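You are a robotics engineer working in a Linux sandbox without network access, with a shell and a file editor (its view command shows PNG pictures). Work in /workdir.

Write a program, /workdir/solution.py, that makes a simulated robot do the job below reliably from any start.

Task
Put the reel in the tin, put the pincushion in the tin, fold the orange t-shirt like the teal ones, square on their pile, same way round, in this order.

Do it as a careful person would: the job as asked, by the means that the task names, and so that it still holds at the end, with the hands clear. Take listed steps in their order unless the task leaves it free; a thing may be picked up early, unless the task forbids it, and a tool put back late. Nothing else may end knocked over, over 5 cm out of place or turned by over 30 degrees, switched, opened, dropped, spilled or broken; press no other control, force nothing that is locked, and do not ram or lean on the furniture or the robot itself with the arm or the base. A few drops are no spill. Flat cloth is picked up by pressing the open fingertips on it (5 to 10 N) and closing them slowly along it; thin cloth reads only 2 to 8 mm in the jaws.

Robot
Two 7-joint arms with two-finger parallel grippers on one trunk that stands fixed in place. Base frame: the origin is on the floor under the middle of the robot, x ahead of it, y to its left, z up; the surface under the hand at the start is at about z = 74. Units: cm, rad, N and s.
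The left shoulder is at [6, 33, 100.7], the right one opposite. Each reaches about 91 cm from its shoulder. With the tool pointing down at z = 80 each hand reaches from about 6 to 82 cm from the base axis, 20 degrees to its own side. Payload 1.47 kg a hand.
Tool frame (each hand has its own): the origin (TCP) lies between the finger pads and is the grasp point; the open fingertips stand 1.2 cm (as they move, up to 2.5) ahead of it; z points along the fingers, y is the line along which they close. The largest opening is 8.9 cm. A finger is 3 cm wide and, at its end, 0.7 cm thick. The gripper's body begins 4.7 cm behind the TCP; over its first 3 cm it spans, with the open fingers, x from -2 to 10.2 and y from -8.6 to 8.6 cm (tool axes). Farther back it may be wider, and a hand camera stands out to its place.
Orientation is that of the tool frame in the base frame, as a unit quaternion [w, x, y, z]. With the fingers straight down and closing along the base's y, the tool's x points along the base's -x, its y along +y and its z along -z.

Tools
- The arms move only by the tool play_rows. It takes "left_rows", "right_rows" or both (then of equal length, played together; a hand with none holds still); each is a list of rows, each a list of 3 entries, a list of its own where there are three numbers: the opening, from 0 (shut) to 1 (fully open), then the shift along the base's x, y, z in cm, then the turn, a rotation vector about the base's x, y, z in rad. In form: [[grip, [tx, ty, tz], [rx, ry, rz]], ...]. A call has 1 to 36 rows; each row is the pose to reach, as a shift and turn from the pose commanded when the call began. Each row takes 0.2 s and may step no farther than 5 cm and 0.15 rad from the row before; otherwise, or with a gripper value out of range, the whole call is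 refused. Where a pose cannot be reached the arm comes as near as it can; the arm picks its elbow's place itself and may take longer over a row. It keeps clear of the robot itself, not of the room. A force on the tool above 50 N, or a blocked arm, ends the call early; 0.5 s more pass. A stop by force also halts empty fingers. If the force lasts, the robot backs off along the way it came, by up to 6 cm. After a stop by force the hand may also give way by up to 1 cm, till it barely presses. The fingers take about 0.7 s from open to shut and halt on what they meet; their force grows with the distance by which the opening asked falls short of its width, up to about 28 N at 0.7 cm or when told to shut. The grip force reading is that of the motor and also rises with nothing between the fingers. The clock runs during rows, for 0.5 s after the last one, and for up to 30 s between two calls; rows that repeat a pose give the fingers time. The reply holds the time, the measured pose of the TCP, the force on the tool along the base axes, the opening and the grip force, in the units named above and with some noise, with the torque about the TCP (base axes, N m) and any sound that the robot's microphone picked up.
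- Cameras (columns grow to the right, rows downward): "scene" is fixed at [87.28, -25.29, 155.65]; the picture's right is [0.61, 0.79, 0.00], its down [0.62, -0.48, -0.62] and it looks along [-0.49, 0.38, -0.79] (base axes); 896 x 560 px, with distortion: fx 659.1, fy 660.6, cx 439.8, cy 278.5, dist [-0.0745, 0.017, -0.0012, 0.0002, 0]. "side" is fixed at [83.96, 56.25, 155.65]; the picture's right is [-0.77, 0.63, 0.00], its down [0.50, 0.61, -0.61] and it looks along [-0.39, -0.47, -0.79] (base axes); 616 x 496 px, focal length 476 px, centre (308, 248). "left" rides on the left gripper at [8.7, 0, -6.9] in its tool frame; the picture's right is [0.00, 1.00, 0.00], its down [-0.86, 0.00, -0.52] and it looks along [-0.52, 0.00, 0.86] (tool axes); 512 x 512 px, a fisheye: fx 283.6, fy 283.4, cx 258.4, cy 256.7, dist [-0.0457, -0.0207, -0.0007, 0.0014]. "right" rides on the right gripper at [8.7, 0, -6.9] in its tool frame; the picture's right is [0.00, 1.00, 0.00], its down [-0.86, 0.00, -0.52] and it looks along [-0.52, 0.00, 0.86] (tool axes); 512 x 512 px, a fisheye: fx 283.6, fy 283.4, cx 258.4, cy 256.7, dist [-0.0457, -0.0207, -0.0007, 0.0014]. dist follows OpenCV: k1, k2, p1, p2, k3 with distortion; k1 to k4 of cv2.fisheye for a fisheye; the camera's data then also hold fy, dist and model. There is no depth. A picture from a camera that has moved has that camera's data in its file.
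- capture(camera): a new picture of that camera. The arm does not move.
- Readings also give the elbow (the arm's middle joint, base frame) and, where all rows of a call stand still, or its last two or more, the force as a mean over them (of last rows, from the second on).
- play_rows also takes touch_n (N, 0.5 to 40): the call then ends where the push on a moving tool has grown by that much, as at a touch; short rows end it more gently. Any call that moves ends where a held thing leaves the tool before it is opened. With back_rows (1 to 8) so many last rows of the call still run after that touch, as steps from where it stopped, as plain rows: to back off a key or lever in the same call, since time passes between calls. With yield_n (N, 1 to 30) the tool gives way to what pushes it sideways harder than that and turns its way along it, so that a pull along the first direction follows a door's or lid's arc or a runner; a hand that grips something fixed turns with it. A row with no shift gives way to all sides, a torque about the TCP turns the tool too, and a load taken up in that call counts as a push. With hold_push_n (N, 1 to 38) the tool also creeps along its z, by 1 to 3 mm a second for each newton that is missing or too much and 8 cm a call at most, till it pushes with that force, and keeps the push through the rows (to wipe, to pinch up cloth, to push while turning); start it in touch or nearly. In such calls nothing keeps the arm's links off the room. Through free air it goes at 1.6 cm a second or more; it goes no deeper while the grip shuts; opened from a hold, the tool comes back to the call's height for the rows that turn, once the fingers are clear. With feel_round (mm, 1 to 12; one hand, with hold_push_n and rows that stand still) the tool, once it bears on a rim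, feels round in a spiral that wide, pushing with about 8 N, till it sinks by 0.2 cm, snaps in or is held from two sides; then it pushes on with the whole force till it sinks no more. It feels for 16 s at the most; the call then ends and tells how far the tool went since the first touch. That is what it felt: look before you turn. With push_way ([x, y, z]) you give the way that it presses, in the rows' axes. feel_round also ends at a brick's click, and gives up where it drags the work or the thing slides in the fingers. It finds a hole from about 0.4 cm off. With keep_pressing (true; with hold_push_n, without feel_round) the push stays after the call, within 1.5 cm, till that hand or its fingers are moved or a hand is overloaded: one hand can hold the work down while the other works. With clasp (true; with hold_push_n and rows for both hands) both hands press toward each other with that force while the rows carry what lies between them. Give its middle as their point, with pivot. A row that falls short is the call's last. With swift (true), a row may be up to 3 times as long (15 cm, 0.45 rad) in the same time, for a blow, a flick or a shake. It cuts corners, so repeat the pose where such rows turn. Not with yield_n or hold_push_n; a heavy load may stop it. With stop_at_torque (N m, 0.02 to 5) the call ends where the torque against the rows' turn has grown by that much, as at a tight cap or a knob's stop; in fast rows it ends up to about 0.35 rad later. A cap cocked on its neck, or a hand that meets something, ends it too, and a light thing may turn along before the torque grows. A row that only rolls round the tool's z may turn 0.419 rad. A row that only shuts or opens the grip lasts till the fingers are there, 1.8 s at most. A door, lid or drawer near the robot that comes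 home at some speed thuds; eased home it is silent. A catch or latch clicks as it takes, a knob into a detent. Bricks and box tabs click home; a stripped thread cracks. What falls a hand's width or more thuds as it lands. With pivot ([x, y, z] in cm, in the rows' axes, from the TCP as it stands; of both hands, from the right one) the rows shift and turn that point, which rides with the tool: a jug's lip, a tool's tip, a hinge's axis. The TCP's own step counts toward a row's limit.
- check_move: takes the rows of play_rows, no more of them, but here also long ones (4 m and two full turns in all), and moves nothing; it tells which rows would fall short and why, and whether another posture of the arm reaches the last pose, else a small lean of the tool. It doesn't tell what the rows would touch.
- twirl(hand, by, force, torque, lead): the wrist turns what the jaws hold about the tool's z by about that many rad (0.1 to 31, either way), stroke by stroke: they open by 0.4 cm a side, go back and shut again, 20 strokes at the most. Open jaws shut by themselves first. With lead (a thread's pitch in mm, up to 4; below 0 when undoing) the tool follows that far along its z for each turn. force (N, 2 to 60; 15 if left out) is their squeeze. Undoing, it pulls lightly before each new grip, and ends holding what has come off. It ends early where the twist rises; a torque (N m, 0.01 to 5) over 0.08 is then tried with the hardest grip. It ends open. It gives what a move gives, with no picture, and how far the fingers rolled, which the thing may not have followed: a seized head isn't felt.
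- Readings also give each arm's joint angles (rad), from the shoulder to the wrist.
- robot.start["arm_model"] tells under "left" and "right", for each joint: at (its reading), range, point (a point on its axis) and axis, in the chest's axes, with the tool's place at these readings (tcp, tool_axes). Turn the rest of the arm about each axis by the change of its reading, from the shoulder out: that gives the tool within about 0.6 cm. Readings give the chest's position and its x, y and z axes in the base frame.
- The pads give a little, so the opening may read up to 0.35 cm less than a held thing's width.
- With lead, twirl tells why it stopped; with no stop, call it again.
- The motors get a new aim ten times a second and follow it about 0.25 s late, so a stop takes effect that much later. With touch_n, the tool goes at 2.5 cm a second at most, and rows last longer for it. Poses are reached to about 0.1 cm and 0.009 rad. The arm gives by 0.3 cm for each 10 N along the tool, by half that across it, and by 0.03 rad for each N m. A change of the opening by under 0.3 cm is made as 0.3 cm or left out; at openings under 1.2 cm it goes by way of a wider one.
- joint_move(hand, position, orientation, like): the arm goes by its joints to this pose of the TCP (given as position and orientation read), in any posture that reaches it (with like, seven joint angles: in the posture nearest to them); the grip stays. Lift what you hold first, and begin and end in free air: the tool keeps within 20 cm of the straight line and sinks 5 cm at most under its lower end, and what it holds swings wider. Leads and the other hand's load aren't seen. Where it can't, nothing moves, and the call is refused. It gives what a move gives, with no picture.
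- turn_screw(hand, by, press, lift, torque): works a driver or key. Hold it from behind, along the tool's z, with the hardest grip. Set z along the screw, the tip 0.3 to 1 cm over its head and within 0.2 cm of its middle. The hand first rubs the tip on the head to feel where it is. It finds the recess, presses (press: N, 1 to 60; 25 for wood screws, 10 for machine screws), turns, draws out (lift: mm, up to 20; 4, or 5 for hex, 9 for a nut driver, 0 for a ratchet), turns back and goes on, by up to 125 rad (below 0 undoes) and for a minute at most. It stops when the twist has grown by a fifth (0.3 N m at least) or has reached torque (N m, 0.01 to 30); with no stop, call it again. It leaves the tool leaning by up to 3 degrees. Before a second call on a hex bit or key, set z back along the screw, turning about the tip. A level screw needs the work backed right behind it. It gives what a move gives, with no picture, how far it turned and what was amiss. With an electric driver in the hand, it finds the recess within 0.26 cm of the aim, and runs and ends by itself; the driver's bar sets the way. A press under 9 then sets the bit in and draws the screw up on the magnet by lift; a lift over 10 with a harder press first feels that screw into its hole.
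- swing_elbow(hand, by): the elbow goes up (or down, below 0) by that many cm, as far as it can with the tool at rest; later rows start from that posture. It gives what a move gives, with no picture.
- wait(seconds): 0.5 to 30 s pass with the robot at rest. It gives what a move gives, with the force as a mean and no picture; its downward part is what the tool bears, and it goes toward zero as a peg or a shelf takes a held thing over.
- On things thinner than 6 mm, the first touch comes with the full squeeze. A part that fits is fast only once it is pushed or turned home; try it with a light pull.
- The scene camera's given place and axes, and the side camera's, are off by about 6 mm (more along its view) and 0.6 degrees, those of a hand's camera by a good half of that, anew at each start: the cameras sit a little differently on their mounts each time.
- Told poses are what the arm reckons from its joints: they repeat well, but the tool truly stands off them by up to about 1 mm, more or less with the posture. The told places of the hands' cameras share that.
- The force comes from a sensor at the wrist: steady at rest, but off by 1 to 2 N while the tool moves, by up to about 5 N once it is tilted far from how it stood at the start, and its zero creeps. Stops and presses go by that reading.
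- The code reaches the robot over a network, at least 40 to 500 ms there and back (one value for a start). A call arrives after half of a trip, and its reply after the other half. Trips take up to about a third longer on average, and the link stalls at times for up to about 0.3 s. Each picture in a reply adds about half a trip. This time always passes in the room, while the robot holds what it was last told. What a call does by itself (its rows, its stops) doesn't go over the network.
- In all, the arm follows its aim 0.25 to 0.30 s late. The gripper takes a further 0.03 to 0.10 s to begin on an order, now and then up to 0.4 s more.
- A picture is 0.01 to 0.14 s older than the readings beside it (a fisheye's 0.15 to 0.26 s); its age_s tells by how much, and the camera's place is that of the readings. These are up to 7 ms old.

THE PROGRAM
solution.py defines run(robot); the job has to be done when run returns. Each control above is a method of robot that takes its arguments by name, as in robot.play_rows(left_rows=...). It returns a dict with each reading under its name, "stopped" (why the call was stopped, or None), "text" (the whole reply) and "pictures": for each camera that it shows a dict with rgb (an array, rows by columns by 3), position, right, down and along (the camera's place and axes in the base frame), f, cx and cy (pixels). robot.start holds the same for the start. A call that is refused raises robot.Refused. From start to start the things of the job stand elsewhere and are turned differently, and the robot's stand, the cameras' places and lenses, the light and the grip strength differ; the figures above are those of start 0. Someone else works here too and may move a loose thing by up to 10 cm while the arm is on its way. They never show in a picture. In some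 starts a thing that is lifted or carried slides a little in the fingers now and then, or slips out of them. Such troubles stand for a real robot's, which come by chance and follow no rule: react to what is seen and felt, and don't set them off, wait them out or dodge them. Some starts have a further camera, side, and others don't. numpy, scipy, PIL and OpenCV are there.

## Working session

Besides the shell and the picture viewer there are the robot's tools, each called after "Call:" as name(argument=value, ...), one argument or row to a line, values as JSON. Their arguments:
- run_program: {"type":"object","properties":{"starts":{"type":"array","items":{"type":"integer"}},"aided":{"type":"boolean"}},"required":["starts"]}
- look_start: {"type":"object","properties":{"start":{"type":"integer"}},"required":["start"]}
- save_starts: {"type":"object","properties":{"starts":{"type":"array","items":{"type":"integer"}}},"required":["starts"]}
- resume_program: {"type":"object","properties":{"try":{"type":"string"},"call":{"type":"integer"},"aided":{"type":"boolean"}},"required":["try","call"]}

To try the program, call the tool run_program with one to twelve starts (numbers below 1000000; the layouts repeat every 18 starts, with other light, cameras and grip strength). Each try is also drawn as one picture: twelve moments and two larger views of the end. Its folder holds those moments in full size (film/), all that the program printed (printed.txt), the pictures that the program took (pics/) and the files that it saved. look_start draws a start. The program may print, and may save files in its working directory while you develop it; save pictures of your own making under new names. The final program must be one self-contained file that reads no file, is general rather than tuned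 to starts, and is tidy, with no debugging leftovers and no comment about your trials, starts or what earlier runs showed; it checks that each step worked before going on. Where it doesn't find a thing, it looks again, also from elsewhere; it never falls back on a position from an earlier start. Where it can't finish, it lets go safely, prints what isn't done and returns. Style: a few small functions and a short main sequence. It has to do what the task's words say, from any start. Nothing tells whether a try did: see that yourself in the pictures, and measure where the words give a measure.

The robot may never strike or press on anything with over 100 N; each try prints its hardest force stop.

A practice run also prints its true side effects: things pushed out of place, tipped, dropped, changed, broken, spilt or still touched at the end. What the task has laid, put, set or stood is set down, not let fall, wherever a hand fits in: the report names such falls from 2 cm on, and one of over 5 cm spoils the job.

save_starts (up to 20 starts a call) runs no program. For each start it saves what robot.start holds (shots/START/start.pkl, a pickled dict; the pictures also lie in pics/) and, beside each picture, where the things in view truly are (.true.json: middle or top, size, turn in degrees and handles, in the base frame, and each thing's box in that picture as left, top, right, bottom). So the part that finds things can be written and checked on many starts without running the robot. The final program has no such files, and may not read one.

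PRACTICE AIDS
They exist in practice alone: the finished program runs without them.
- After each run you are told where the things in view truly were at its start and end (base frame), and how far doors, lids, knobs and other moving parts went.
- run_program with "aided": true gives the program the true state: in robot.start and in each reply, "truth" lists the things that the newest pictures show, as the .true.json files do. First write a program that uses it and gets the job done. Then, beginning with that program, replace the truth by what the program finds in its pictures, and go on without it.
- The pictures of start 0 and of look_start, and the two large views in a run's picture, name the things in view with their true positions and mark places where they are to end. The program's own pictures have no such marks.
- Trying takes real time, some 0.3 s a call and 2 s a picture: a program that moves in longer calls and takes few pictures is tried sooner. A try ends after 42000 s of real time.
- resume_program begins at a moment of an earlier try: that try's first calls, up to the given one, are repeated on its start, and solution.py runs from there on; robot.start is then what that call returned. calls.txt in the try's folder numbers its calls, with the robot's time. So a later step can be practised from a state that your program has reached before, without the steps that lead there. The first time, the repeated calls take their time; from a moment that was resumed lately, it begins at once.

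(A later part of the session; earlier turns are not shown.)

```bash
cd /workdir; cat src/c_tin.py src/d_shape.py
```

```text
# ---------------------------------------------------------------- looking round

def overlook(hand, target, height):
    """A pose from which the hand's camera sees the target from about that far above."""
    way = outward(hand, target)
    for tilt in range(8, 71, 2) if gap(target, SHOULDER[hand]) > 53 else range(8, -25, -2):
        z, sight = lean(way, tilt), lean(way, tilt - 8)
        eye = at(target, TABLE) - sight * height
        p = eye - 8.7 * wrist_axes(hand, eye, z)[:, 0] + 6.9 * z
        cramp = max(0, 33 - wrist(hand, p, z) @ way)
        p += way * cramp
        if cramp < 1 and np.linalg.norm(wrist(hand, p, z)) < REACH:
            break
    return p, rolled(hand, p, z, 0)


class Scene:
    """What is known of the table and where the things were last seen."""

    def __init__(self, rig):
        self.rig, self.last, self.picture = rig, {}, None
        pictures = [dict(rig.state['pictures'][h], jaws=rig.opening(h)) for h in HANDS]
        rig.unwind()
        pictures = [rig.picture(h) for h in HANDS] + pictures
        self.table = Table(pictures)
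        for name in SEEN_AT:
            self.last[name] = next(filter(None, (see(name, p, self.table) for p in pictures)), None)

    def view(self, target, height, hand=None):
        """A picture of the target from above, taken by the given hand or else the nearer one."""
        hand = hand or nearest_hand(target)
        aim = {hand: overlook(hand, target, height)}
        if not self.rig.reach(aim):
            self.rig.reach(aim)
        self.picture = self.rig.picture(hand)
        return self.picture

    def find(self, name, hand=None):
        """Look closely at a thing where it was last seen; if it isn't there, search the table."""
        height = 40 if name in ('pile', 'shirt') else 30
        hands = [hand] if hand else HANDS
        lookouts = [(h, SHOULDER[h] + far * np.array([np.cos(a), np.sin(a), 0]))
                    for far in (60, 76) for a in (0, -.8, .6) for h in hands if a * SIDE[h] < .5 or h == 'right']
        for lookout in [None] + lookouts:
            if lookout:
                self.last[name] = see(name, self.view(lookout[1], 46, lookout[0]), self.table) or self.last[name]
            for _ in range(3):
                guess = self.last[name]
                if guess is None:
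                    break
                self.last[name] = thing = see(name, self.view(guess.middle, height, hand), self.table, guess.middle)
                if thing and gap(thing.middle, guess.middle) < 5:
                    return thing
        raise Failed(f'the {name} was not found')


# ---------------------------------------------------------------- reel and pincushion

WIDTH = {'reel': 3., 'pincushion': 4.2}


def standing(p, turn, clearance):
    """The TCP's place when the pads' ends are at p and the fingertips clear the table by so much."""
    z = turn.apply(UP)
    return at(p - 1.2 * z, TABLE + clearance - TIPS * z[2] + 1.5 * np.hypot(z[0], z[1]))


def tilt_of(turn):
    return np.degrees(np.arccos(np.clip(-turn.apply(UP)[2], -1, 1)))


def grips(name, thing, hand, picture):
    """Ways to take a thing as (orientation, width), those with free room and little lean first."""
    view = Map(picture, thing.middle, 9, .2)
    clutter = (view.saturation > .35) & (thing.distance(view.points) > .8)
    if name == 'reel':
        ways = [(across(thing.way), 3., 0), (thing.way, 4.4, 12)]
    else:
        ways = [(Rot.from_rotvec(UP * a).apply(across(outward(hand, thing.middle))), 4.2, 5 * abs(a))
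                for a in np.linspace(-1.5, 1.5, 9)]
    rated = []
    for closing, width, dislike in ways:
        turn = upright(hand, at(thing.middle, TABLE + 6), closing)
        if turn is not None:
            fingers = Thing(thing.middle, closing, width + 5, 3.6).distance(view.points) < 0
            rated.append((dislike + tilt_of(turn) + 8 * view.area(clutter & fingers), turn, width))
    return [r[1:] for r in sorted(rated, key=lambda r: r[0])]


def holds(rig, hand, width):
    return abs(rig.opening(hand) - width) < 1.6


def pick(rig, scene, name, hand):
    """Take the reel or the pincushion; returns its width in the jaws and the tool's lean, or None."""
    thing = scene.find(name, hand)
    ways = grips(name, thing, hand, rig.picture(hand))
    if not ways:
        return None
    turn, width = ways[0]
    p = standing(thing.middle, turn, .4)
    rig.reach({hand: (p + 7 * UP, turn, width + 2.2)})
    again = see(name, rig.picture(hand), scene.table, thing.middle)
    if again and gap(again.middle, thing.middle) > 1.5:
        scene.last[name] = again
        return None
    rig.move({hand: (p, turn, None)}, step=2, touch_n=6)
    if rig.place(hand)[2] < p[2] + .8:
        rig.move({hand: (None, None, 0, 2)})
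    if rig.jaws[hand] or not holds(rig, hand, width):
        rig.move({hand: [(None, None, width + 2.2), (p + 10 * UP, None, None)]})
        return None
    rig.move({hand: (p + 10 * UP, None, None)}, step=2.5)
    return width, tilt_of(turn)


def set_down(rig, hand, spot, turn, floor, width):
    """Lower what the hand holds until it stands on the floor at spot, let go and rise."""
    p = standing(spot, turn, floor + .4)
    rig.reach({hand: (p + 8 * UP, turn)})
    if holds(rig, hand, width):
        rig.move({hand: (p + 3.5 * UP, turn, None)}, step=2.5)
        rig.move({hand: (p - .3 * UP, turn, None)}, step=1, touch_n=3)
        rig.move({hand: [(None, None, width + 1.4, 3), (p + 10 * UP, None, None)]}, step=2.5)
    rig.move({hand: (None, None, OPEN)})


def free_spot(scene, hand):
    """A clear place on the table that both hands reach, for passing a thing on."""
    spots = np.array([scene.table.spot(s, d) for s in range(-50, 51, 2) for d in range(6, 30, 2)])
    room = np.min([t.distance(spots) for t in scene.last.values() if t], axis=0)
    far = [max(gap(p, SHOULDER[OTHER[hand]]), gap(p, SHOULDER[hand])) for p in spots]
    return spots[np.argmin(far + 10 * np.maximum(7 - room, 0))]


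def slot(scene, name, tin):
    """The place in the tin for a thing: in the half that the other thing leaves free."""
    other = scene.last['reel' if name == 'pincushion' else 'pincushion']
    inside = other and tin.distance(other.middle) < 0
    halves = [tin.middle + sign * 2.9 * tin.way for sign in (1, -1)]
    return max(halves, key=lambda p: gap(p, other.middle) if inside else -np.linalg.norm(p[:2]))


def put_in_tin(rig, scene, name):
    for _ in range(8):
        tin = scene.find('tin')
        thing = scene.find(name)
        if tin.distance(thing.middle) < -1:
            return
        hand = nearest_hand(thing.middle, tin.middle)
        passing = max(gap(t.middle, SHOULDER[hand]) for t in (thing, tin)) > 78
        hand = nearest_hand(thing.middle) if passing else hand
        passing = passing and hand != nearest_hand(tin.middle)
        held = pick(rig, scene, name, hand)
        if not held:
            rig.move({hand: (None, None, OPEN)})
            continue
        width, tilt = held
        if passing:
            spot = free_spot(scene, hand)
            closings, floor = [across(outward(hand, spot))], 0
        else:
            tin = scene.find('tin', hand)
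            spot, closings, floor = slot(scene, name, tin), [across(tin.way), tin.way], .4
        turns = [upright(hand, at(spot, TABLE + 8), c, tilt) for c in closings]
        turn = min((t for t in turns if t is not None), key=lambda t: tilt_of(t) // 12)
        set_down(rig, hand, spot, turn, floor, width)
        scene.last[name] = Thing(spot, tin.way, 4, 4)
    raise Failed(f'the {name} could not be put in the tin')



# ---------------------------------------------------------------- the shirt's shape

# halves of outlines, as (how far from the hem, how far from the middle line)
FLAT = np.array([(0, 15.2), (10, 15.8), (25.5, 16.2), (25, 20), (32.5, 24.5), (39, 16), (43, 8), (44.2, 5), (43, 2.5)])
LANE = np.array([(-4, 12), (-1, 18), (21, 18), (23, 19.5), (30, 25.5), (42, 25.5), (49, 12)])    # room for folding
WIDE_LANE = np.array([(-1, 18), (13, 18), (15, 23.5), (35, 25.5), (50, 25.5)])    # room for the first lay
HEM_DEPTH = 46.     # how far from the table's edge the hem lies for folding
PILE_HEIGHT = 4.2


class Frame:
    """A place on the table with a direction; for the flat shirt, the middle of its hem and the way to its collar."""

    def __init__(self, origin, way):
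        self.origin, self.way, self.left = at(origin, TABLE), level(way), across(way)

    def spot(self, along, side=0):
        return self.origin + along * self.way + side * self.left

    def local(self, points):
        return (points - self.origin) @ np.array([self.way, self.left]).T

    def moved(self, along):
        return Frame(self.spot(along), self.way)

    def reversed(self):
        return Frame(self.origin, -self.way)

    def toward(self, other, share):
        return Frame(self.origin + (other.origin - self.origin) * share, turned(self.way, angle(self.way, other.way) * share))

    def near(self, other, distance, degrees):
        return gap(self.origin, other.origin) < distance and abs(angle(self.way, other.way)) < degrees

    def box(self, length=23., width=19.):
        return Thing(self.origin, self.way, length, width)


def outside(half, points):
    """How far points (along, side) lie outside the outline that has the given half."""
    outline = np.concatenate([half, half[::-1] * (1, -1)]).astype('f4')
    return -np.array([cv2.pointPolygonTest(outline, (float(a), float(b)), True) for a, b in points])


def fit(half, rim, frame):
    """The frame near the given one in which the outline fits the rim's points best."""
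    def moved(x):
        way = turned(frame.way, 3 * x[2])
        return Frame(frame.spot(20) + at(x, 0) - 20 * way, way)

    x = np.ones(3) * .1
    for scale in (2., .5):
        x = least_squares(lambda x: outside(half, moved(x - 10).local(rim)), x + 10, loss='cauchy', f_scale=scale,
                          diff_step=.01, max_nfev=15).x - 10
    return moved(x)


def settle(frame, lacks):
    """The frame near the given one that leaves little of the lacks, which are lengths that count above 0."""
    def moved(x):
        return Frame(frame.origin + at(x, 0), turned(frame.way, 5 * x[2]))

    return moved(least_squares(lambda x: np.r_[.08 * (x - 20), np.maximum(lacks(moved(x - 20)), 0)], np.full(3, 20.),
                               diff_step=.01, max_nfev=25).x - 20)


def rectangle(cloth, way):
    """The rectangle that fits the cloth's hull, with its direction near the given one."""
    frame = Frame(cloth.mean(0), way)
    hull = cv2.convexHull(frame.local(cloth).astype('f4'))[:, 0]
    edges = (np.roll(hull, -1, 0) - hull) @ [1, 1j]
    frame = Frame(frame.origin, turned(way, np.angle(np.abs(edges) @ np.exp(4j * np.angle(edges)), deg=True) / 4))
    m = cv2.moments(cv2.convexHull(frame.local(cloth).astype('f4')))
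    return Thing(frame.spot(m['m10'] / m['m00'], m['m01'] / m['m00']), frame.way,
                 np.sqrt(12 * m['mu20'] / m['m00']), np.sqrt(12 * m['mu02'] / m['m00']))


def extent(frame, cloth, direction, offset, band=.8):
    """How far the cloth reaches along a direction from the frame's origin, on the line at offset to its left."""
    q = Frame(frame.origin, direction).local(cloth)
    return q[np.abs(q[:, 1] - offset) < band, 0].max(initial=-np.inf)


def look_at_cloth(scene, target, height=48, lift=.4, colours=('orange',)):
    """Points of the cloth that lies so far above the table, and of its free rim."""
    view = Map(scene.view(target, height), at(target, TABLE + lift), 44, .2)
    depth = scene.table.depth(view.points)
    mask = see_shirt(view, (depth > -3) & (depth < 66) & (scene.last['tin'].distance(view.points) > 0), colours)
    if mask is None:
        raise Failed('the cloth is not where it was left')
    scene.last['pile' if 'teal' in colours else 'shirt'] = view.box(mask)
    rim = mask & ~ndimage.binary_erosion(mask) & ndimage.binary_erosion(view.seen, iterations=3) & (depth > 1)
    return view.points[mask], view.points[rim][::3]


def see_folded(scene, frame, lift, colours):
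    """The frame at the middle of folded cloth that lies about at the given frame, and the cloth's points."""
    for _ in range(3):
        cloth, _ = look_at_cloth(scene, frame.origin, 40, lift, colours)
        box, guess = rectangle(cloth, frame.way), frame
        frame = Frame(box.middle, box.way)
        if gap(frame.origin, guess.origin) < 7:
            break
    return frame, cloth


# ---------------------------------------------------------------- making room

def radius(p):
    return min(gap(p, SHOULDER[hand]) for hand in HANDS)


def stretch(frame, along, apart):
    """How far the farther hand is from its shoulder when both hold the shirt so far from its hem and so far apart."""
    return max(gap(frame.spot(along, -SIDE[hand] * apart / 2), SHOULDER[hand]) for hand in HANDS)


def room(frame, half, thing):
    return outside(half, frame.local(thing.outline())).min()


def space(a, b):
    """The gap between two rectangles (below 0: they overlap)."""
    ways = np.array([a.way, across(a.way), b.way, across(b.way)]).T
    a, b = a.outline() @ ways, b.outline() @ ways
    return max((a.min(0) - b.max(0)).max(), (b.min(0) - a.max(0)).max())


def press(rig, hand, p, force):
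    """Lower a hand onto what lies at p or a little below, until it presses with about that force."""
    free = rig.force(hand)[2]
    rig.move({hand: (p + 2 * UP, None, None)})
    rig.move({hand: (p - .6 * UP, None, None)}, step=.5, touch_n=3)
    for _ in range(6):
        missing = force - rig.force(hand)[2] + free
        if abs(missing) < 1.5:
            break
        rig.move({hand: (rig.place(hand) - np.clip(missing / 15, -.3, .4) * UP, None, None)})


def slide(rig, here, there, top=0., force=5.):
    """Press the open fingertips on cloth at one frame's origin and slide it along to the other frame."""
    hand = nearest_hand(here.origin, there.origin)
    far = max(here, there, key=lambda frame: gap(frame.origin, SHOULDER[hand]))
    camera = angle(far.way, outward(hand, far.origin))

    def pose(frame, clearance):
        p, turn, _ = touching(hand, frame.origin, clearance, turned(frame.way, camera))
        return p + 1.2 * turn.apply(UP), turn, OPEN

    rig.reach({hand: pose(here, top + 7)})
    low = pose(here, top)[0]
    press(rig, hand, low, force)
    top += rig.place(hand)[2] - low[2]
    count = 2 + int(gap(here.origin, there.origin) / 6 + abs(angle(here.way, there.way)) / 25)
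    rig.move({hand: [pose(here.toward(there, share), top) for share in np.linspace(0, 1, count)]}, step=2)
    rig.move({hand: (rig.place(hand) + 6 * UP, None, None)})


class Pile:
    """The teal pile, which is slid about as a whole, also with the shirt on it."""

    def __init__(self, rig, scene):
        self.rig, self.scene, self.loaded = rig, scene, False
        found = scene.find('pile')
        self.frame, self.cloth = Frame(found.middle, found.way), None
        self.home = self.look()

    def look(self):
        colours = ('teal', 'orange') if self.loaded else ('teal',)
        self.frame, self.cloth = see_folded(self.scene, self.frame, PILE_HEIGHT + self.loaded, colours)
        return self.frame

    def slide_to(self, goal, distance, degrees):
        """Returns whether the pile got so near the goal; a firm press keeps its layers from slipping on each other."""
        for _ in range(3):
            if self.look().near(goal, distance, degrees):
                return True
            slide(self.rig, self.frame, goal, PILE_HEIGHT + .7 * self.loaded, 12 if self.loaded else 7)
            self.frame = goal
        return self.look().near(goal, distance, degrees)

    def go_home(self):
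        """Slide the pile back, sparing it the last few degrees of the turn; returns whether it got there."""
        spared = np.clip(angle(self.home.way, self.frame.way), -6, 6)
        return self.slide_to(Frame(self.home.origin, turned(self.home.way, spared)), 2.8, 14)


def shortfall(lane):
    """By how much the hands fall short of laying the hem at the lane's end and folding it there."""
    return next((short for short in np.arange(0, 35, .5)
                 if stretch(lane, 2 + short, 26) < 85.5 and radius(lane.spot(2 + short)) < 87), 35)


def choose_lanes(scene):
    """Where the shirt is first laid, hem away from the robot, and where it is then laid flat for folding.

    Both are the same unless one hand hardly reaches onto the table; then the second runs along the table's edge.
    """
    table, tin, pile = scene.table, scene.last['tin'], scene.last['pile']

    def cost(frame, effort):
        return 9 * max(2 - room(frame, LANE, pile), 0) + .25 * max(1 - room(frame, WIDE_LANE, tin), 0) + effort

    start = pile.middle @ table.left
    first = min((Frame(table.spot(start + s, HEM_DEPTH), -table.inward) for s in range(15, 60)),
                key=lambda f: cost(f, .3 * stretch(f, 7, 26) + 3 * max(stretch(f, 25, 44) - 86, 0)))
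    if min(shortfall(first), shortfall(Frame(table.spot(0, HEM_DEPTH), first.way))) < 14:
        return first, first
    way = -table.left * SIDE[OTHER[nearest_hand(first.origin)]]
    return first, min((Frame(table.spot(start + s, d), way) for s in range(45, 75) for d in range(20, 27)),
                      key=lambda f: cost(f, 3 * max(stretch(f, 2, 26) - 83, stretch(f, 43, 26) - 88, 0)
                                         - table.depth(f.origin) + .6 * f.origin @ way))


def slide_tin(rig, scene, goal):
    """Take the tin by its rim and slide it to the goal."""
    tin = scene.last['tin']
    hand, shift = nearest_hand(tin.middle, goal), at(goal - tin.middle, 0)
    walls = [(tin.middle + sign * (size / 2 - .4) * normal, normal, dislike) for sign in (1, -1)
             for normal, size, dislike in ((across(tin.way), tin.width, 0), (tin.way, tin.length, 25))]
    rated = []
    for p, normal, dislike in walls:
        turn = upright(hand, at(max(p, p + shift, key=lambda p: gap(p, SHOULDER[hand])), TABLE + 8), normal)
        if turn is not None:
            rated.append((dislike + tilt_of(turn), tips_at(p, turn, 1.5), turn))
    if not rated:
        return
    _, p, turn = min(rated, key=lambda r: r[0])
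    rig.reach({hand: (p + 7 * UP, turn, 2.6)})
    rig.move({hand: (p + 3 * UP, None, None)})
    rig.move({hand: (p, None, None)}, step=1.5, touch_n=6)
    if rig.place(hand)[2] < p[2] + .8:
        rig.move({hand: [(None, None, 0), (p + shift, None, None), (None, None, 2.6)]}, step=1.5)
    rig.move({hand: (rig.place(hand) + 8 * UP, None, None)}, step=2.5)
    tin.middle = tin.middle + shift


def make_room(rig, scene, pile):
    """Slide the pile and the tin aside where they keep the hands from the shirt; returns the lanes."""
    def clearance(shift):
        moved = Thing(tin.middle + shift, tin.way, tin.length, tin.width)
        return min(room(first, WIDE_LANE, moved), room(lane, LANE, moved))

    table, (first, lane) = scene.table, choose_lanes(scene)
    aside = first.origin @ table.left
    if first is lane and aside > 12:
        aside = min(aside, table.free_to_right(scene.view(pile.frame.origin, 40), pile.frame.origin) - 11.5)
        if aside > 3:
            pile.slide_to(Frame(pile.frame.origin - aside * table.left, table.inward), 3, 12)
            first, lane = choose_lanes(scene)
    for _ in range(3):
        tin = scene.find('tin')
        if clearance(0) > 0:
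            break
        shifts = [table.left * s + table.inward * d for s in range(22) for d in range(-14, 17, 2)
                  if d >= min(0, 11 - table.depth(tin.middle))]
        slide_tin(rig, scene, tin.middle + min(shifts, key=lambda s: np.linalg.norm(s) + 9 * max(1.2 - clearance(s), 0)
                                               + max(radius(tin.middle + s) - 74, 0)))
    return first, lane


def return_tin(rig, scene, home):
    """Returns whether the tin is back in its place."""
    for _ in range(4):
        if gap(scene.find('tin').middle, home) < 1.5:
            return True
        slide_tin(rig, scene, home)
    return False
```

```bash
cd /workdir; cat src/e_air.py src/f_fold.py
```

```text
# ---------------------------------------------------------------- holding cloth

def has_cloth(rig, *hands):
    return all(.06 < rig.opening(hand) < 1.8 for hand in hands)


def pinch(rig, grips, depth, scoop=0):
    """Gather an edge of the cloth with one or both hands; grips gives each (edge point, inward way, camera's side).

    The inner finger pins the cloth so far from its edge while the outer one, lower by the scoop, sweeps up to it.
    """
    width, starts, ends = depth + 1.9, {}, {}
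    for hand, (edge, inward, camera) in grips.items():
        p, turn, _ = touching(hand, edge + depth * inward, -.05, camera, scoop * np.sign(across(camera) @ inward), scoop > 0)
        ends[hand] = p + UP * width / 2 * abs(turn.apply([0, 1, 0])[2])
        starts[hand] = ends[hand] - inward * width / 2, turn
    rig.reach({hand: (p + 5 * UP, turn, width) for hand, (p, turn) in starts.items()})
    free = {hand: rig.force(hand)[2] for hand in grips}
    rig.move({hand: (p, None, None, 3) for hand, (p, _) in starts.items()})
    closing = {}
    for hand, (p, _) in starts.items():
        z = rig.place(hand)[2] - np.clip((7 - rig.force(hand)[2] + free[hand]) / 22, -.6, .4)
        closing[hand] = [(at(p, z), None, None), (at(ends[hand], z), None, 0, 3)]
    rig.move(closing)
    if not has_cloth(rig, *grips):
        let_go(rig, {hand: -inward * 2 for hand, (_, inward, _) in grips.items()})
        return False
    return True


def let_go(rig, sweeps, width=3.2):
    """Open the hands, sweep each along its vector so that the gathered edge lies down, and rise."""
    ways = {}
    for hand, sweep in sweeps.items():
        p = rig.place(hand) + UP * width / 2 * abs(rig.turn(hand).apply([0, 1, 0])[2])
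        ways[hand] = [(p, None, width), (p + sweep, None, None, 1 + int(np.linalg.norm(sweep) / 2)), (p + sweep + 9 * UP, None, None)]
    rig.move(ways, step=3.6)


def spread(frame, span, cameras, path):
    """Waypoints for both hands, span apart across the frame, from (along, clearance) pairs."""
    return {hand: [carrying(hand, frame.spot(along, SIDE[hand] * span / 2), clearance, cameras[hand])
                   for along, clearance in path] for hand in HANDS}


# ---------------------------------------------------------------- opening the shirt by its sleeves

HANG = np.array([59., 17., 131.])     # where the left hand holds the shirt up
HANG_WAY = np.array([-.47, .88, 0.])  # where the held tip points then, so that the other sleeve hangs toward the right hand


def find_flap(scene, toward=None):
    """The flap that sticks out farthest from the heap, or toward a given side: its middle and the way it points."""
    heap = scene.find('shirt')
    view = Map(scene.picture, at(heap.middle, TABLE + 1), 36, .2)
    mask = see_shirt(view, scene.table.covers(view.points))
    cloth, blunt = view.points[mask], view.points[view.morph(mask, cv2.MORPH_OPEN, 5 if toward is None else 2.5)]
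    tip = blunt[(np.linalg.norm(blunt - cloth.mean(0), axis=1) if toward is None else blunt @ toward).argmax()]
    flap = cloth[np.linalg.norm(cloth - tip, axis=1) < (6 if toward is None else 4.2)].mean(0)
    return flap, level(unit(tip - flap) + unit(tip - cloth.mean(0)))


def take_flap(rig, p, way):
    """Grip a flap across, with the left hand if it can; returns the hand and whether the tip is on the camera's side."""
    rated = []
    for hand, side, twist in product(HANDS, (1, -1), (0, 15, -15, 30, -30)):
        camera = side * turned(way, twist)
        turn = squared(hand, at(p, TABLE + 6), camera, beside(hand, p, across(camera)))
        if turn is not None:
            strain = tilt_of(turn) + max(abs(roll_of(hand, p, turn)) - 125, 0) + 20 * (side != SIDE[hand])
            rated.append((strain + .8 * abs(twist) + 55 * (hand == 'right'), hand, side, turn))
    if not rated:
        raise Failed('the shirt is out of reach')
    _, hand, side, turn = min(rated, key=lambda r: r[0])
    slant = turn.apply(UP) @ way
    low = tips_at(p + way * (.7 + 2 * max(slant, 0)), turn, .3 - .3 * abs(slant))
    rig.reach({hand: (low + 6 * UP, turn, 5.6)})
    rig.move({hand: [(low, None, None, 3), (None, None, 0)]})
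    return hand, side


def rise(rig, hand):
    """A waypoint that lifts the shirt off the table."""
    here = rig.place(hand)
    return carrying(hand, here - 6 * outward(hand, here), 38, rig.turn(hand).apply([1, 0, 0]) + 1e-3 * outward(hand, here))


def pass_flap(rig, scene, lane, side):
    """Lay the flap that the right hand holds within the left hand's reach, pointing to the table's edge."""
    inward, spot = scene.table.inward, lane.spot(HEM_DEPTH - 8)
    camera = -side * inward
    rig.move({'right': [rise(rig, 'right'), carrying('right', spot + 30 * inward, 42, camera),
                        carrying('right', spot + 5 * inward, 8, camera), carrying('right', spot, .5, camera),
                        (None, None, 5.), carrying('right', spot, 9, camera)]})
    scene.last['shirt'] = Thing(spot + 14 * inward, inward, 36, 18)


def take_sleeve(rig, scene, lane, toward):
    """Get the heap's outermost flap into the left hand; returns whether its tip is on the camera's side."""
    for _ in range(5):
        hand, side = take_flap(rig, *find_flap(scene, toward))
        if not has_cloth(rig, hand):
            let_go(rig, {hand: 0 * UP}, 5.6)
        elif hand == 'left':
            return side
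        else:
            pass_flap(rig, scene, lane, side)
            toward = -scene.table.inward
    raise Failed('the shirt could not be picked up')


def side_look(target, z, back, tilt=58, jaws=OPEN):
    """The right hand's pose at height z that points at the target from so far away."""
    p = at(target - back * outward('right', target), z)
    return p, rolled('right', p, lean(outward('right', p), tilt), 0), jaws


def lowest_ray(picture, top, ahead):
    """The line of sight to the hanging shirt that dips most steeply in the direction ahead, or None."""
    view = Map(picture, top - 42 * UP, 28, .15, rows=-UP, columns=across(ahead))
    found = view.blobs(view.morph(view.colour('orange'), cv2.MORPH_OPEN, .6), 8)
    if not found:
        return None
    cloth = view.points[found[0]]
    low = cloth[cloth[:, 2] < cloth[:, 2].min() + .4]
    return unit(low[np.linalg.norm(low - low[low[:, 2].argmin()], axis=1) < 4].mean(0) - picture['position'])


def lowest_tip(rig, top):
    """The lowest tip of the shirt that hangs from top, from two looks of the right hand side by side; or None."""
    ahead, eyes, rays = turned(outward('right', top), -15), [], []
    p, turn, _ = side_look(top, 92, 14, 63)
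    for shift in (-7, 7):
        rig.move({'right': [(p + shift * across(ahead), turn, OPEN), (None, None, None)]})
        picture = rig.picture('right')
        eyes.append(np.array(picture['position']))
        rays.append(lowest_ray(picture, top, ahead))
        if rays[-1] is None:
            return None
    far = np.linalg.lstsq(np.stack([rays[0], -rays[1]], 1), eyes[1] - eyes[0], rcond=None)[0]
    a, b = (eye + f * ray for eye, f, ray in zip(eyes, far, rays))
    return (a + b) / 2 if np.linalg.norm(a - b) < 2.5 and gap(a, top) < 15 and a[2] > TABLE + 6 else None


def take_other_sleeve(rig, side):
    """Hold the shirt up with the left hand and grip its lowest tip with the right one."""
    top = HANG - 8 * HANG_WAY - 4 * outward('left', HANG)
    turn = squared('left', HANG, side * HANG_WAY, outward('left', HANG))
    rig.move({'left': [rise(rig, 'left'), (HANG, turn, None), (None, None, None, 2)],
              'right': [(None, None, OPEN), side_look(top - 7 * across(outward('right', top)), 92, 17)]})
    for attempt in range(4):
        if not has_cloth(rig, 'left'):
            break
        tip = lowest_tip(rig, top)
        if tip is None:
            rig.move({'left': (HANG - 5 * UP, None, None)})
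        else:
            z = tip[2] + 2 + .6 * attempt
            rig.move({'right': [side_look(tip, z + 1.5, 8, 70, 5.), side_look(tip, z, -.3, 71, 5.), (None, None, 0)]}, step=4)
            if has_cloth(rig, *HANDS):
                return True
            rig.move({'right': [(None, None, 5.), side_look(tip, z, 9, 68)]})
    return False


def open_by_sleeves(rig, scene, lane, toward):
    """Take the shirt by both sleeves and lay it down with its hem flat and away from the robot."""
    table, side = scene.table, take_sleeve(rig, scene, lane, toward)
    if not take_other_sleeve(rig, side):
        rig.move({'right': rig.rest('right')})
        put_down(rig, scene)
        return False
    span = np.linalg.norm(np.subtract(*[rig.place(h) + 1.5 * rig.turn(h).apply(UP) for h in HANDS])) + 3
    frame = Frame(lane.spot(HEM_DEPTH, 2.5), table.inward)
    far = next((d for d in range(31, 0, -1) if stretch(frame.moved(d).reversed(), 0, span) < 88), 0)
    near = np.clip(far - 26, -3, 4)
    rig.move(spread(frame, span, {'left': side * table.left, 'right': table.left},
                    [(far, 37), (far, 28), (near, 14), (near / 2 + 4, 10), (9, 1.5)]), step=4.2)
    let_go(rig, {hand: table.left * SIDE[hand] for hand in HANDS}, 3.5)
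    return True


# ---------------------------------------------------------------- laying it flat by its hem

def hem_corners(cloth, rim, ahead):
    """The ends of the cloth's straight far edge, for the left and the right hand; None if it is no hem."""
    def on_edge(way):
        return np.sum(rim @ way > (cloth @ way).max() - 1.2)

    frame = Frame(cloth.mean(0), max((turned(ahead, a) for a in range(-36, 37, 2)), key=on_edge))
    q = frame.local(cloth)
    far = q[q[:, 0] > q[:, 0].max() - 3.]
    sides = np.sort(far[:, 1])
    run = max(np.split(sides, np.flatnonzero(np.diff(sides) > 1) + 1), key=np.ptp)
    if not 27 < np.ptp(run) < 35:
        return None
    return {hand: frame.spot(extent(frame, cloth, frame.way, end - 2.5 * SIDE[hand]), end)
            for hand, end in (('left', run[-1]), ('right', run[0]))}


def lay_by_hem(rig, corners, now, lane):
    """Lift the shirt by the corners of its hem, so that it hangs open, and lay it collar first in the lane."""
    hem = Frame((corners['left'] + corners['right']) / 2, -across(corners['left'] - corners['right']))
    if not pinch(rig, {h: (corners[h] - 2 * hem.way, -SIDE[h] * hem.left, hem.way) for h in HANDS}, 2.8):
        return False
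    span = min(gap(*corners.values()) - 3.6, 26.4)
    lifted, start = now.moved(43).reversed(), lane.moved(45 + shortfall(lane)).reversed()
    ways = spread(hem, span, dict.fromkeys(HANDS, hem.way), [(-4, 10)])
    for frame in (lifted.toward(start, share) for share in np.linspace(0, 1, 4)):
        for hand, way in spread(frame, span, dict.fromkeys(HANDS, frame.way), [(0, 46)]).items():
            ways[hand] += way
    rig.move(ways, step=4.6)
    rig.move(spread(start, span, dict.fromkeys(HANDS, start.way), [(0, 39), (30, 4), (43, .8)]), step=4)
    let_go(rig, dict.fromkeys(HANDS, 0 * UP), 4.4)
    return True


def lies_flat(scene, frame, cloth, rim):
    """Whether the shirt lies face down with its body smooth and its shoulders out."""
    q = frame.local(rim)
    body = np.abs(outside(FLAT, q[q[:, 0] < 22]))
    view = Map(scene.picture, frame.spot(24), 14, .3)
    shoulders = [extent(frame, cloth, frame.way, side, 2) for side in (-6, 6)]
    out = all(along > 39 or scene.table.depth(frame.spot(along, side)) < 1 for along, side in zip(shoulders, (-6, 6)))
    return len(body) > 60 and np.percentile(body, 85) < 2 and out and view.area(view.colour('yellow')) < 10


def lay_out(rig, scene, first, lane):
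    """Bring the shirt from its heap to lie flat and face down in the lane; returns its frame and its points."""
    now, toward, laid = None, None, False
    for _ in range(8):
        if now is None:
            now = first if open_by_sleeves(rig, scene, first, toward) else None
            toward, laid = scene.table.left, False
            continue
        cloth, rim = look_at_cloth(scene, now.spot(24 if laid else 29), 48 if laid else 40)
        if laid:
            frame = fit(FLAT, rim, lane.moved(shortfall(lane)))
            if lies_flat(scene, frame, cloth, rim):
                return frame, cloth
        corners = hem_corners(cloth, rim, -now.way)
        if corners is None:
            now = None
        elif lay_by_hem(rig, corners, now, lane):
            now, laid = lane, True
    raise Failed('the shirt could not be laid out flat')


# ---------------------------------------------------------------- folding

CREASE = 8.3        # how far from the middle line the sides are folded
APART = 13.6        # how far apart the hands hold an end of the folded shirt
GRIP = 3.8          # how deep the shoulders are gripped, so that the folded sleeves are held too
OVERLAP = 1.9       # how far beyond the hem the hands take the shoulders


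def half_widths(frame, cloth, sign, stations):
    return np.array([extent(frame, cloth, sign * frame.left, -sign * along) for along in stations])


def turn_in(rig, frame, edge, end, lift):
    """Pinch a point of the shirt's side, lift it till the cloth hangs free and lay it over at end; False if missed."""
    inward, depth = -np.sign(frame.local(edge)[1]) * frame.left, 3.
    start = edge + depth * inward
    hand, half = handiest(start, start + .3 * (end - start)), gap(start, end) / 2
    camera = beside(hand, (start + end) / 2, inward)
    if not pinch(rig, {hand: (edge, inward, camera)}, depth):
        return False
    sideways, lengthways = inward * (inward @ (end - start)), frame.way * (frame.way @ (end - start))
    arc = [(.22, 0, .45 * half + 3), (.55, 0, half + 1.5 + lift), (.8, .4, .55 * half + 3 + .4 * lift), (1, 1, 1.9)]
    rig.move({hand: [touching(hand, start + over * sideways + along * lengthways, clearance, camera)
                     for over, along, clearance in arc]}, step=3)
    let_go(rig, {hand: 3.5 * inward})
    return True


def finger_fits(scene, p):
    """Whether a fingertip can come down on the table at p."""
    return scene.table.depth(p) > 1.2 and all(scene.last[name].distance(p) > 3.2 for name in ('tin', 'pile'))


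def fold_sleeve(rig, scene, frame, cloth, sign):
    """Turn one side of the shirt in by its sleeve."""
    stations = np.arange(25, 37, .5)
    widths = half_widths(frame, cloth, sign, stations)
    best = np.argmax(widths - .3 * np.abs(stations - 30))
    along, width = stations[best], widths[best]
    while width > 17 and not finger_fits(scene, frame.spot(along, sign * (width + 2))):
        width -= .3
    return turn_in(rig, frame, frame.spot(along, sign * width), frame.spot(along, sign * (2 * CREASE - width + 4.3)), 0)


def fold_corner(rig, frame, cloth, sign):
    """Turn in a corner of the hem that has not followed its sleeve."""
    q = frame.local(cloth) * (1, sign)
    along = q[np.argmax(q[:, 1] - .35 * q[:, 0]), 0] + 2.2
    width = half_widths(frame, cloth, sign, [along])[0]
    end = frame.spot(min(along, 3), sign * np.clip(17.2 - width, 3, 5))
    return turn_in(rig, frame, frame.spot(along, sign * width), end, 2)


def strip_frame(frame, cloth):
    """The frame of the shirt with its sides folded in, which lies about at the given frame."""
    box = rectangle(cloth, frame.way)
    middle = Frame(box.middle, box.way)
    return middle.moved(-extent(middle, cloth, -box.way, 0, 2))


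def see_strip(scene, frame):
    cloth, _ = look_at_cloth(scene, frame.spot(22), 46, .7)
    return strip_frame(frame, cloth), cloth


def fold_sides(rig, scene, frame, cloth):
    """Fold both sides in; returns the frame and the points of the strip."""
    folds = {-1: 0, 1: 0}
    for _ in range(9):
        sleeves = [sign for sign in folds if half_widths(frame, cloth, sign, range(24, 37)).max() > CREASE + 6]
        corners = [sign for sign in folds if half_widths(frame, cloth, sign, range(1, 10)).max() > 11.2 and folds[sign] < 2]
        if not sleeves and not corners:
            return strip_frame(frame, cloth), cloth
        for sign in sleeves or corners:
            if not (fold_sleeve(rig, scene, frame, cloth, sign) if sleeves else fold_corner(rig, frame, cloth, sign)):
                break
            folds[sign] += not sleeves
        cloth = see_strip(scene, frame)[1]
    raise Failed('the sides of the shirt are not folded in')


class Pair:
    """Both hands side by side on an end of the shirt, closing along it; the frames point away from the robot.

    A hand's camera is on its outer side if the wrist rolls so far. The wrists lean apart, the more if it doesn't.
    """

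    def __init__(self, rig, frames):
        self.rig, self.sides, self.held = rig, {}, {}
        for hand in HANDS:
            roll = max(abs(angle(outward(hand, f.spot(0, SIDE[hand] * APART / 2)), SIDE[hand] * f.left)) for f in frames)
            self.sides[hand] = SIDE[hand] if roll < 156 else -SIDE[hand]
        self.lean = .1 if self.sides == SIDE else .36

    def camera(self, hand, frame):
        return self.sides[hand] * (frame.left - self.lean * SIDE[hand] * UP)

    def take(self, frame, cloth, depth, scoop):
        """Pinch the cloth's near end; returns how far along the frame the hands hold it, or None."""
        side = APART / 2 - 3.5 * self.lean
        ends = {hand: -extent(frame, cloth, -frame.way, -SIDE[hand] * APART / 2) for hand in HANDS}
        middle = np.mean([*ends.values()])
        self.held = {hand: (end - middle, SIDE[hand] * (side - .2)) for hand, end in ends.items()}
        grips = {hand: (frame.spot(end, SIDE[hand] * side), frame.way, self.camera(hand, frame)) for hand, end in ends.items()}
        return middle + depth if pinch(self.rig, grips, depth, scoop) else None

    def carry(self, path, step=3.2):
        """Take what the hands hold through (frame, clearance, scoop, least rows); returns whether they kept it."""
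        self.rig.move({hand: [(*touching(hand, frame.spot(*self.held[hand]), clearance, self.camera(hand, frame),
                                         -scoop * self.sides[hand], True), rows)
                              for frame, clearance, scoop, rows in path] for hand in HANDS}, step=step)
        return has_cloth(self.rig, *HANDS)


def pull_in(frame):
    """How far the strip is drawn toward its collar, so that both hands reach beyond its hem."""
    pulls = np.arange(22, 5, -2)
    return float(np.interp(81, [stretch(frame, pull - OVERLAP - 3, APART) for pull in pulls], pulls))


def place_strip(rig, scene, frame, cloth):
    """Slide the strip to where its shoulders lie on the table and both hands can fold it."""
    def lacks(middle):
        strip = middle.moved(-21)
        pull = pull_in(strip)
        corners = np.array([strip.spot(along, side) for along in (0, 44) for side in (-9, 9)])
        return [5.3 - scene.table.depth(corners).min(),
                2 - space(middle.box(44, 20), scene.last['tin']),
                -7 - space(middle.moved(pull / 2 - 2).box(40 + pull, 20), scene.last['pile']),
                29 - min(gap(strip.spot(38 + pull, -SIDE[h] * APART / 2), SHOULDER[OTHER[h]]) for h in HANDS),
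                stretch(strip, pull - OVERLAP - 3, APART) - 84, stretch(strip, 41, APART) - 80, stretch(strip, 39 + pull, APART) - 84]

    for _ in range(3):
        goal = settle(frame.moved(21), lambda f: [*lacks(f), .3 * abs(frame.local(f.spot(-17))[1])])
        if max(lacks(frame.moved(21))) < 1.8 or goal.near(frame.moved(21), 1, 3):
            break
        along, side = frame.local(goal.spot(21)) - (42, 0)
        lead = 12 if along < -abs(side) else 32
        slide(rig, frame.moved(lead), goal.moved(lead - 21))
        frame, cloth = see_strip(scene, goal.moved(-21))
    return frame, cloth


def fold_across(rig, frame, cloth):
    """Draw the strip nearer and bring its shoulders over its hem; returns the frame of the folded shirt, or None."""
    pull = pull_in(frame)
    end = frame.moved(pull - OVERLAP).reversed()
    pair = Pair(rig, [end.moved(-42), end])
    grip = pair.take(end, cloth, GRIP, 6)
    if grip is None:
        return None
    back = grip - pull
    legs = [[(grip, 2), (back, 3)], [(.8 * back, 10.8), (.5 * back, 18)], [(.22 * back, 12.4)], [(0, 3.4)]]
    if not all(pair.carry([(end.moved(along), clearance, 0, 1) for along, clearance in leg]) for leg in legs):
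        return None
    let_go(rig, dict.fromkeys(HANDS, 4 * end.way - .8 * UP))
    return end.moved(-8)


def fold(rig, scene, frame, cloth):
    """Fold the flat shirt; returns the frame at the middle of the bundle, pointing to its collar."""
    frame, cloth = fold_sides(rig, scene, frame, cloth)
    for _ in range(4):
        box = rectangle(cloth, frame.way)
        if box.length < 37 or box.width > 25:
            raise Failed('the sides of the shirt did not stay folded in')
        frame, cloth = place_strip(rig, scene, frame, cloth)
        bundle = fold_across(rig, frame, cloth)
        if bundle:
            return bundle
        put_down(rig, scene)
        frame, cloth = see_strip(scene, frame)
    raise Failed('the shoulders of the shirt could not be gripped')
```

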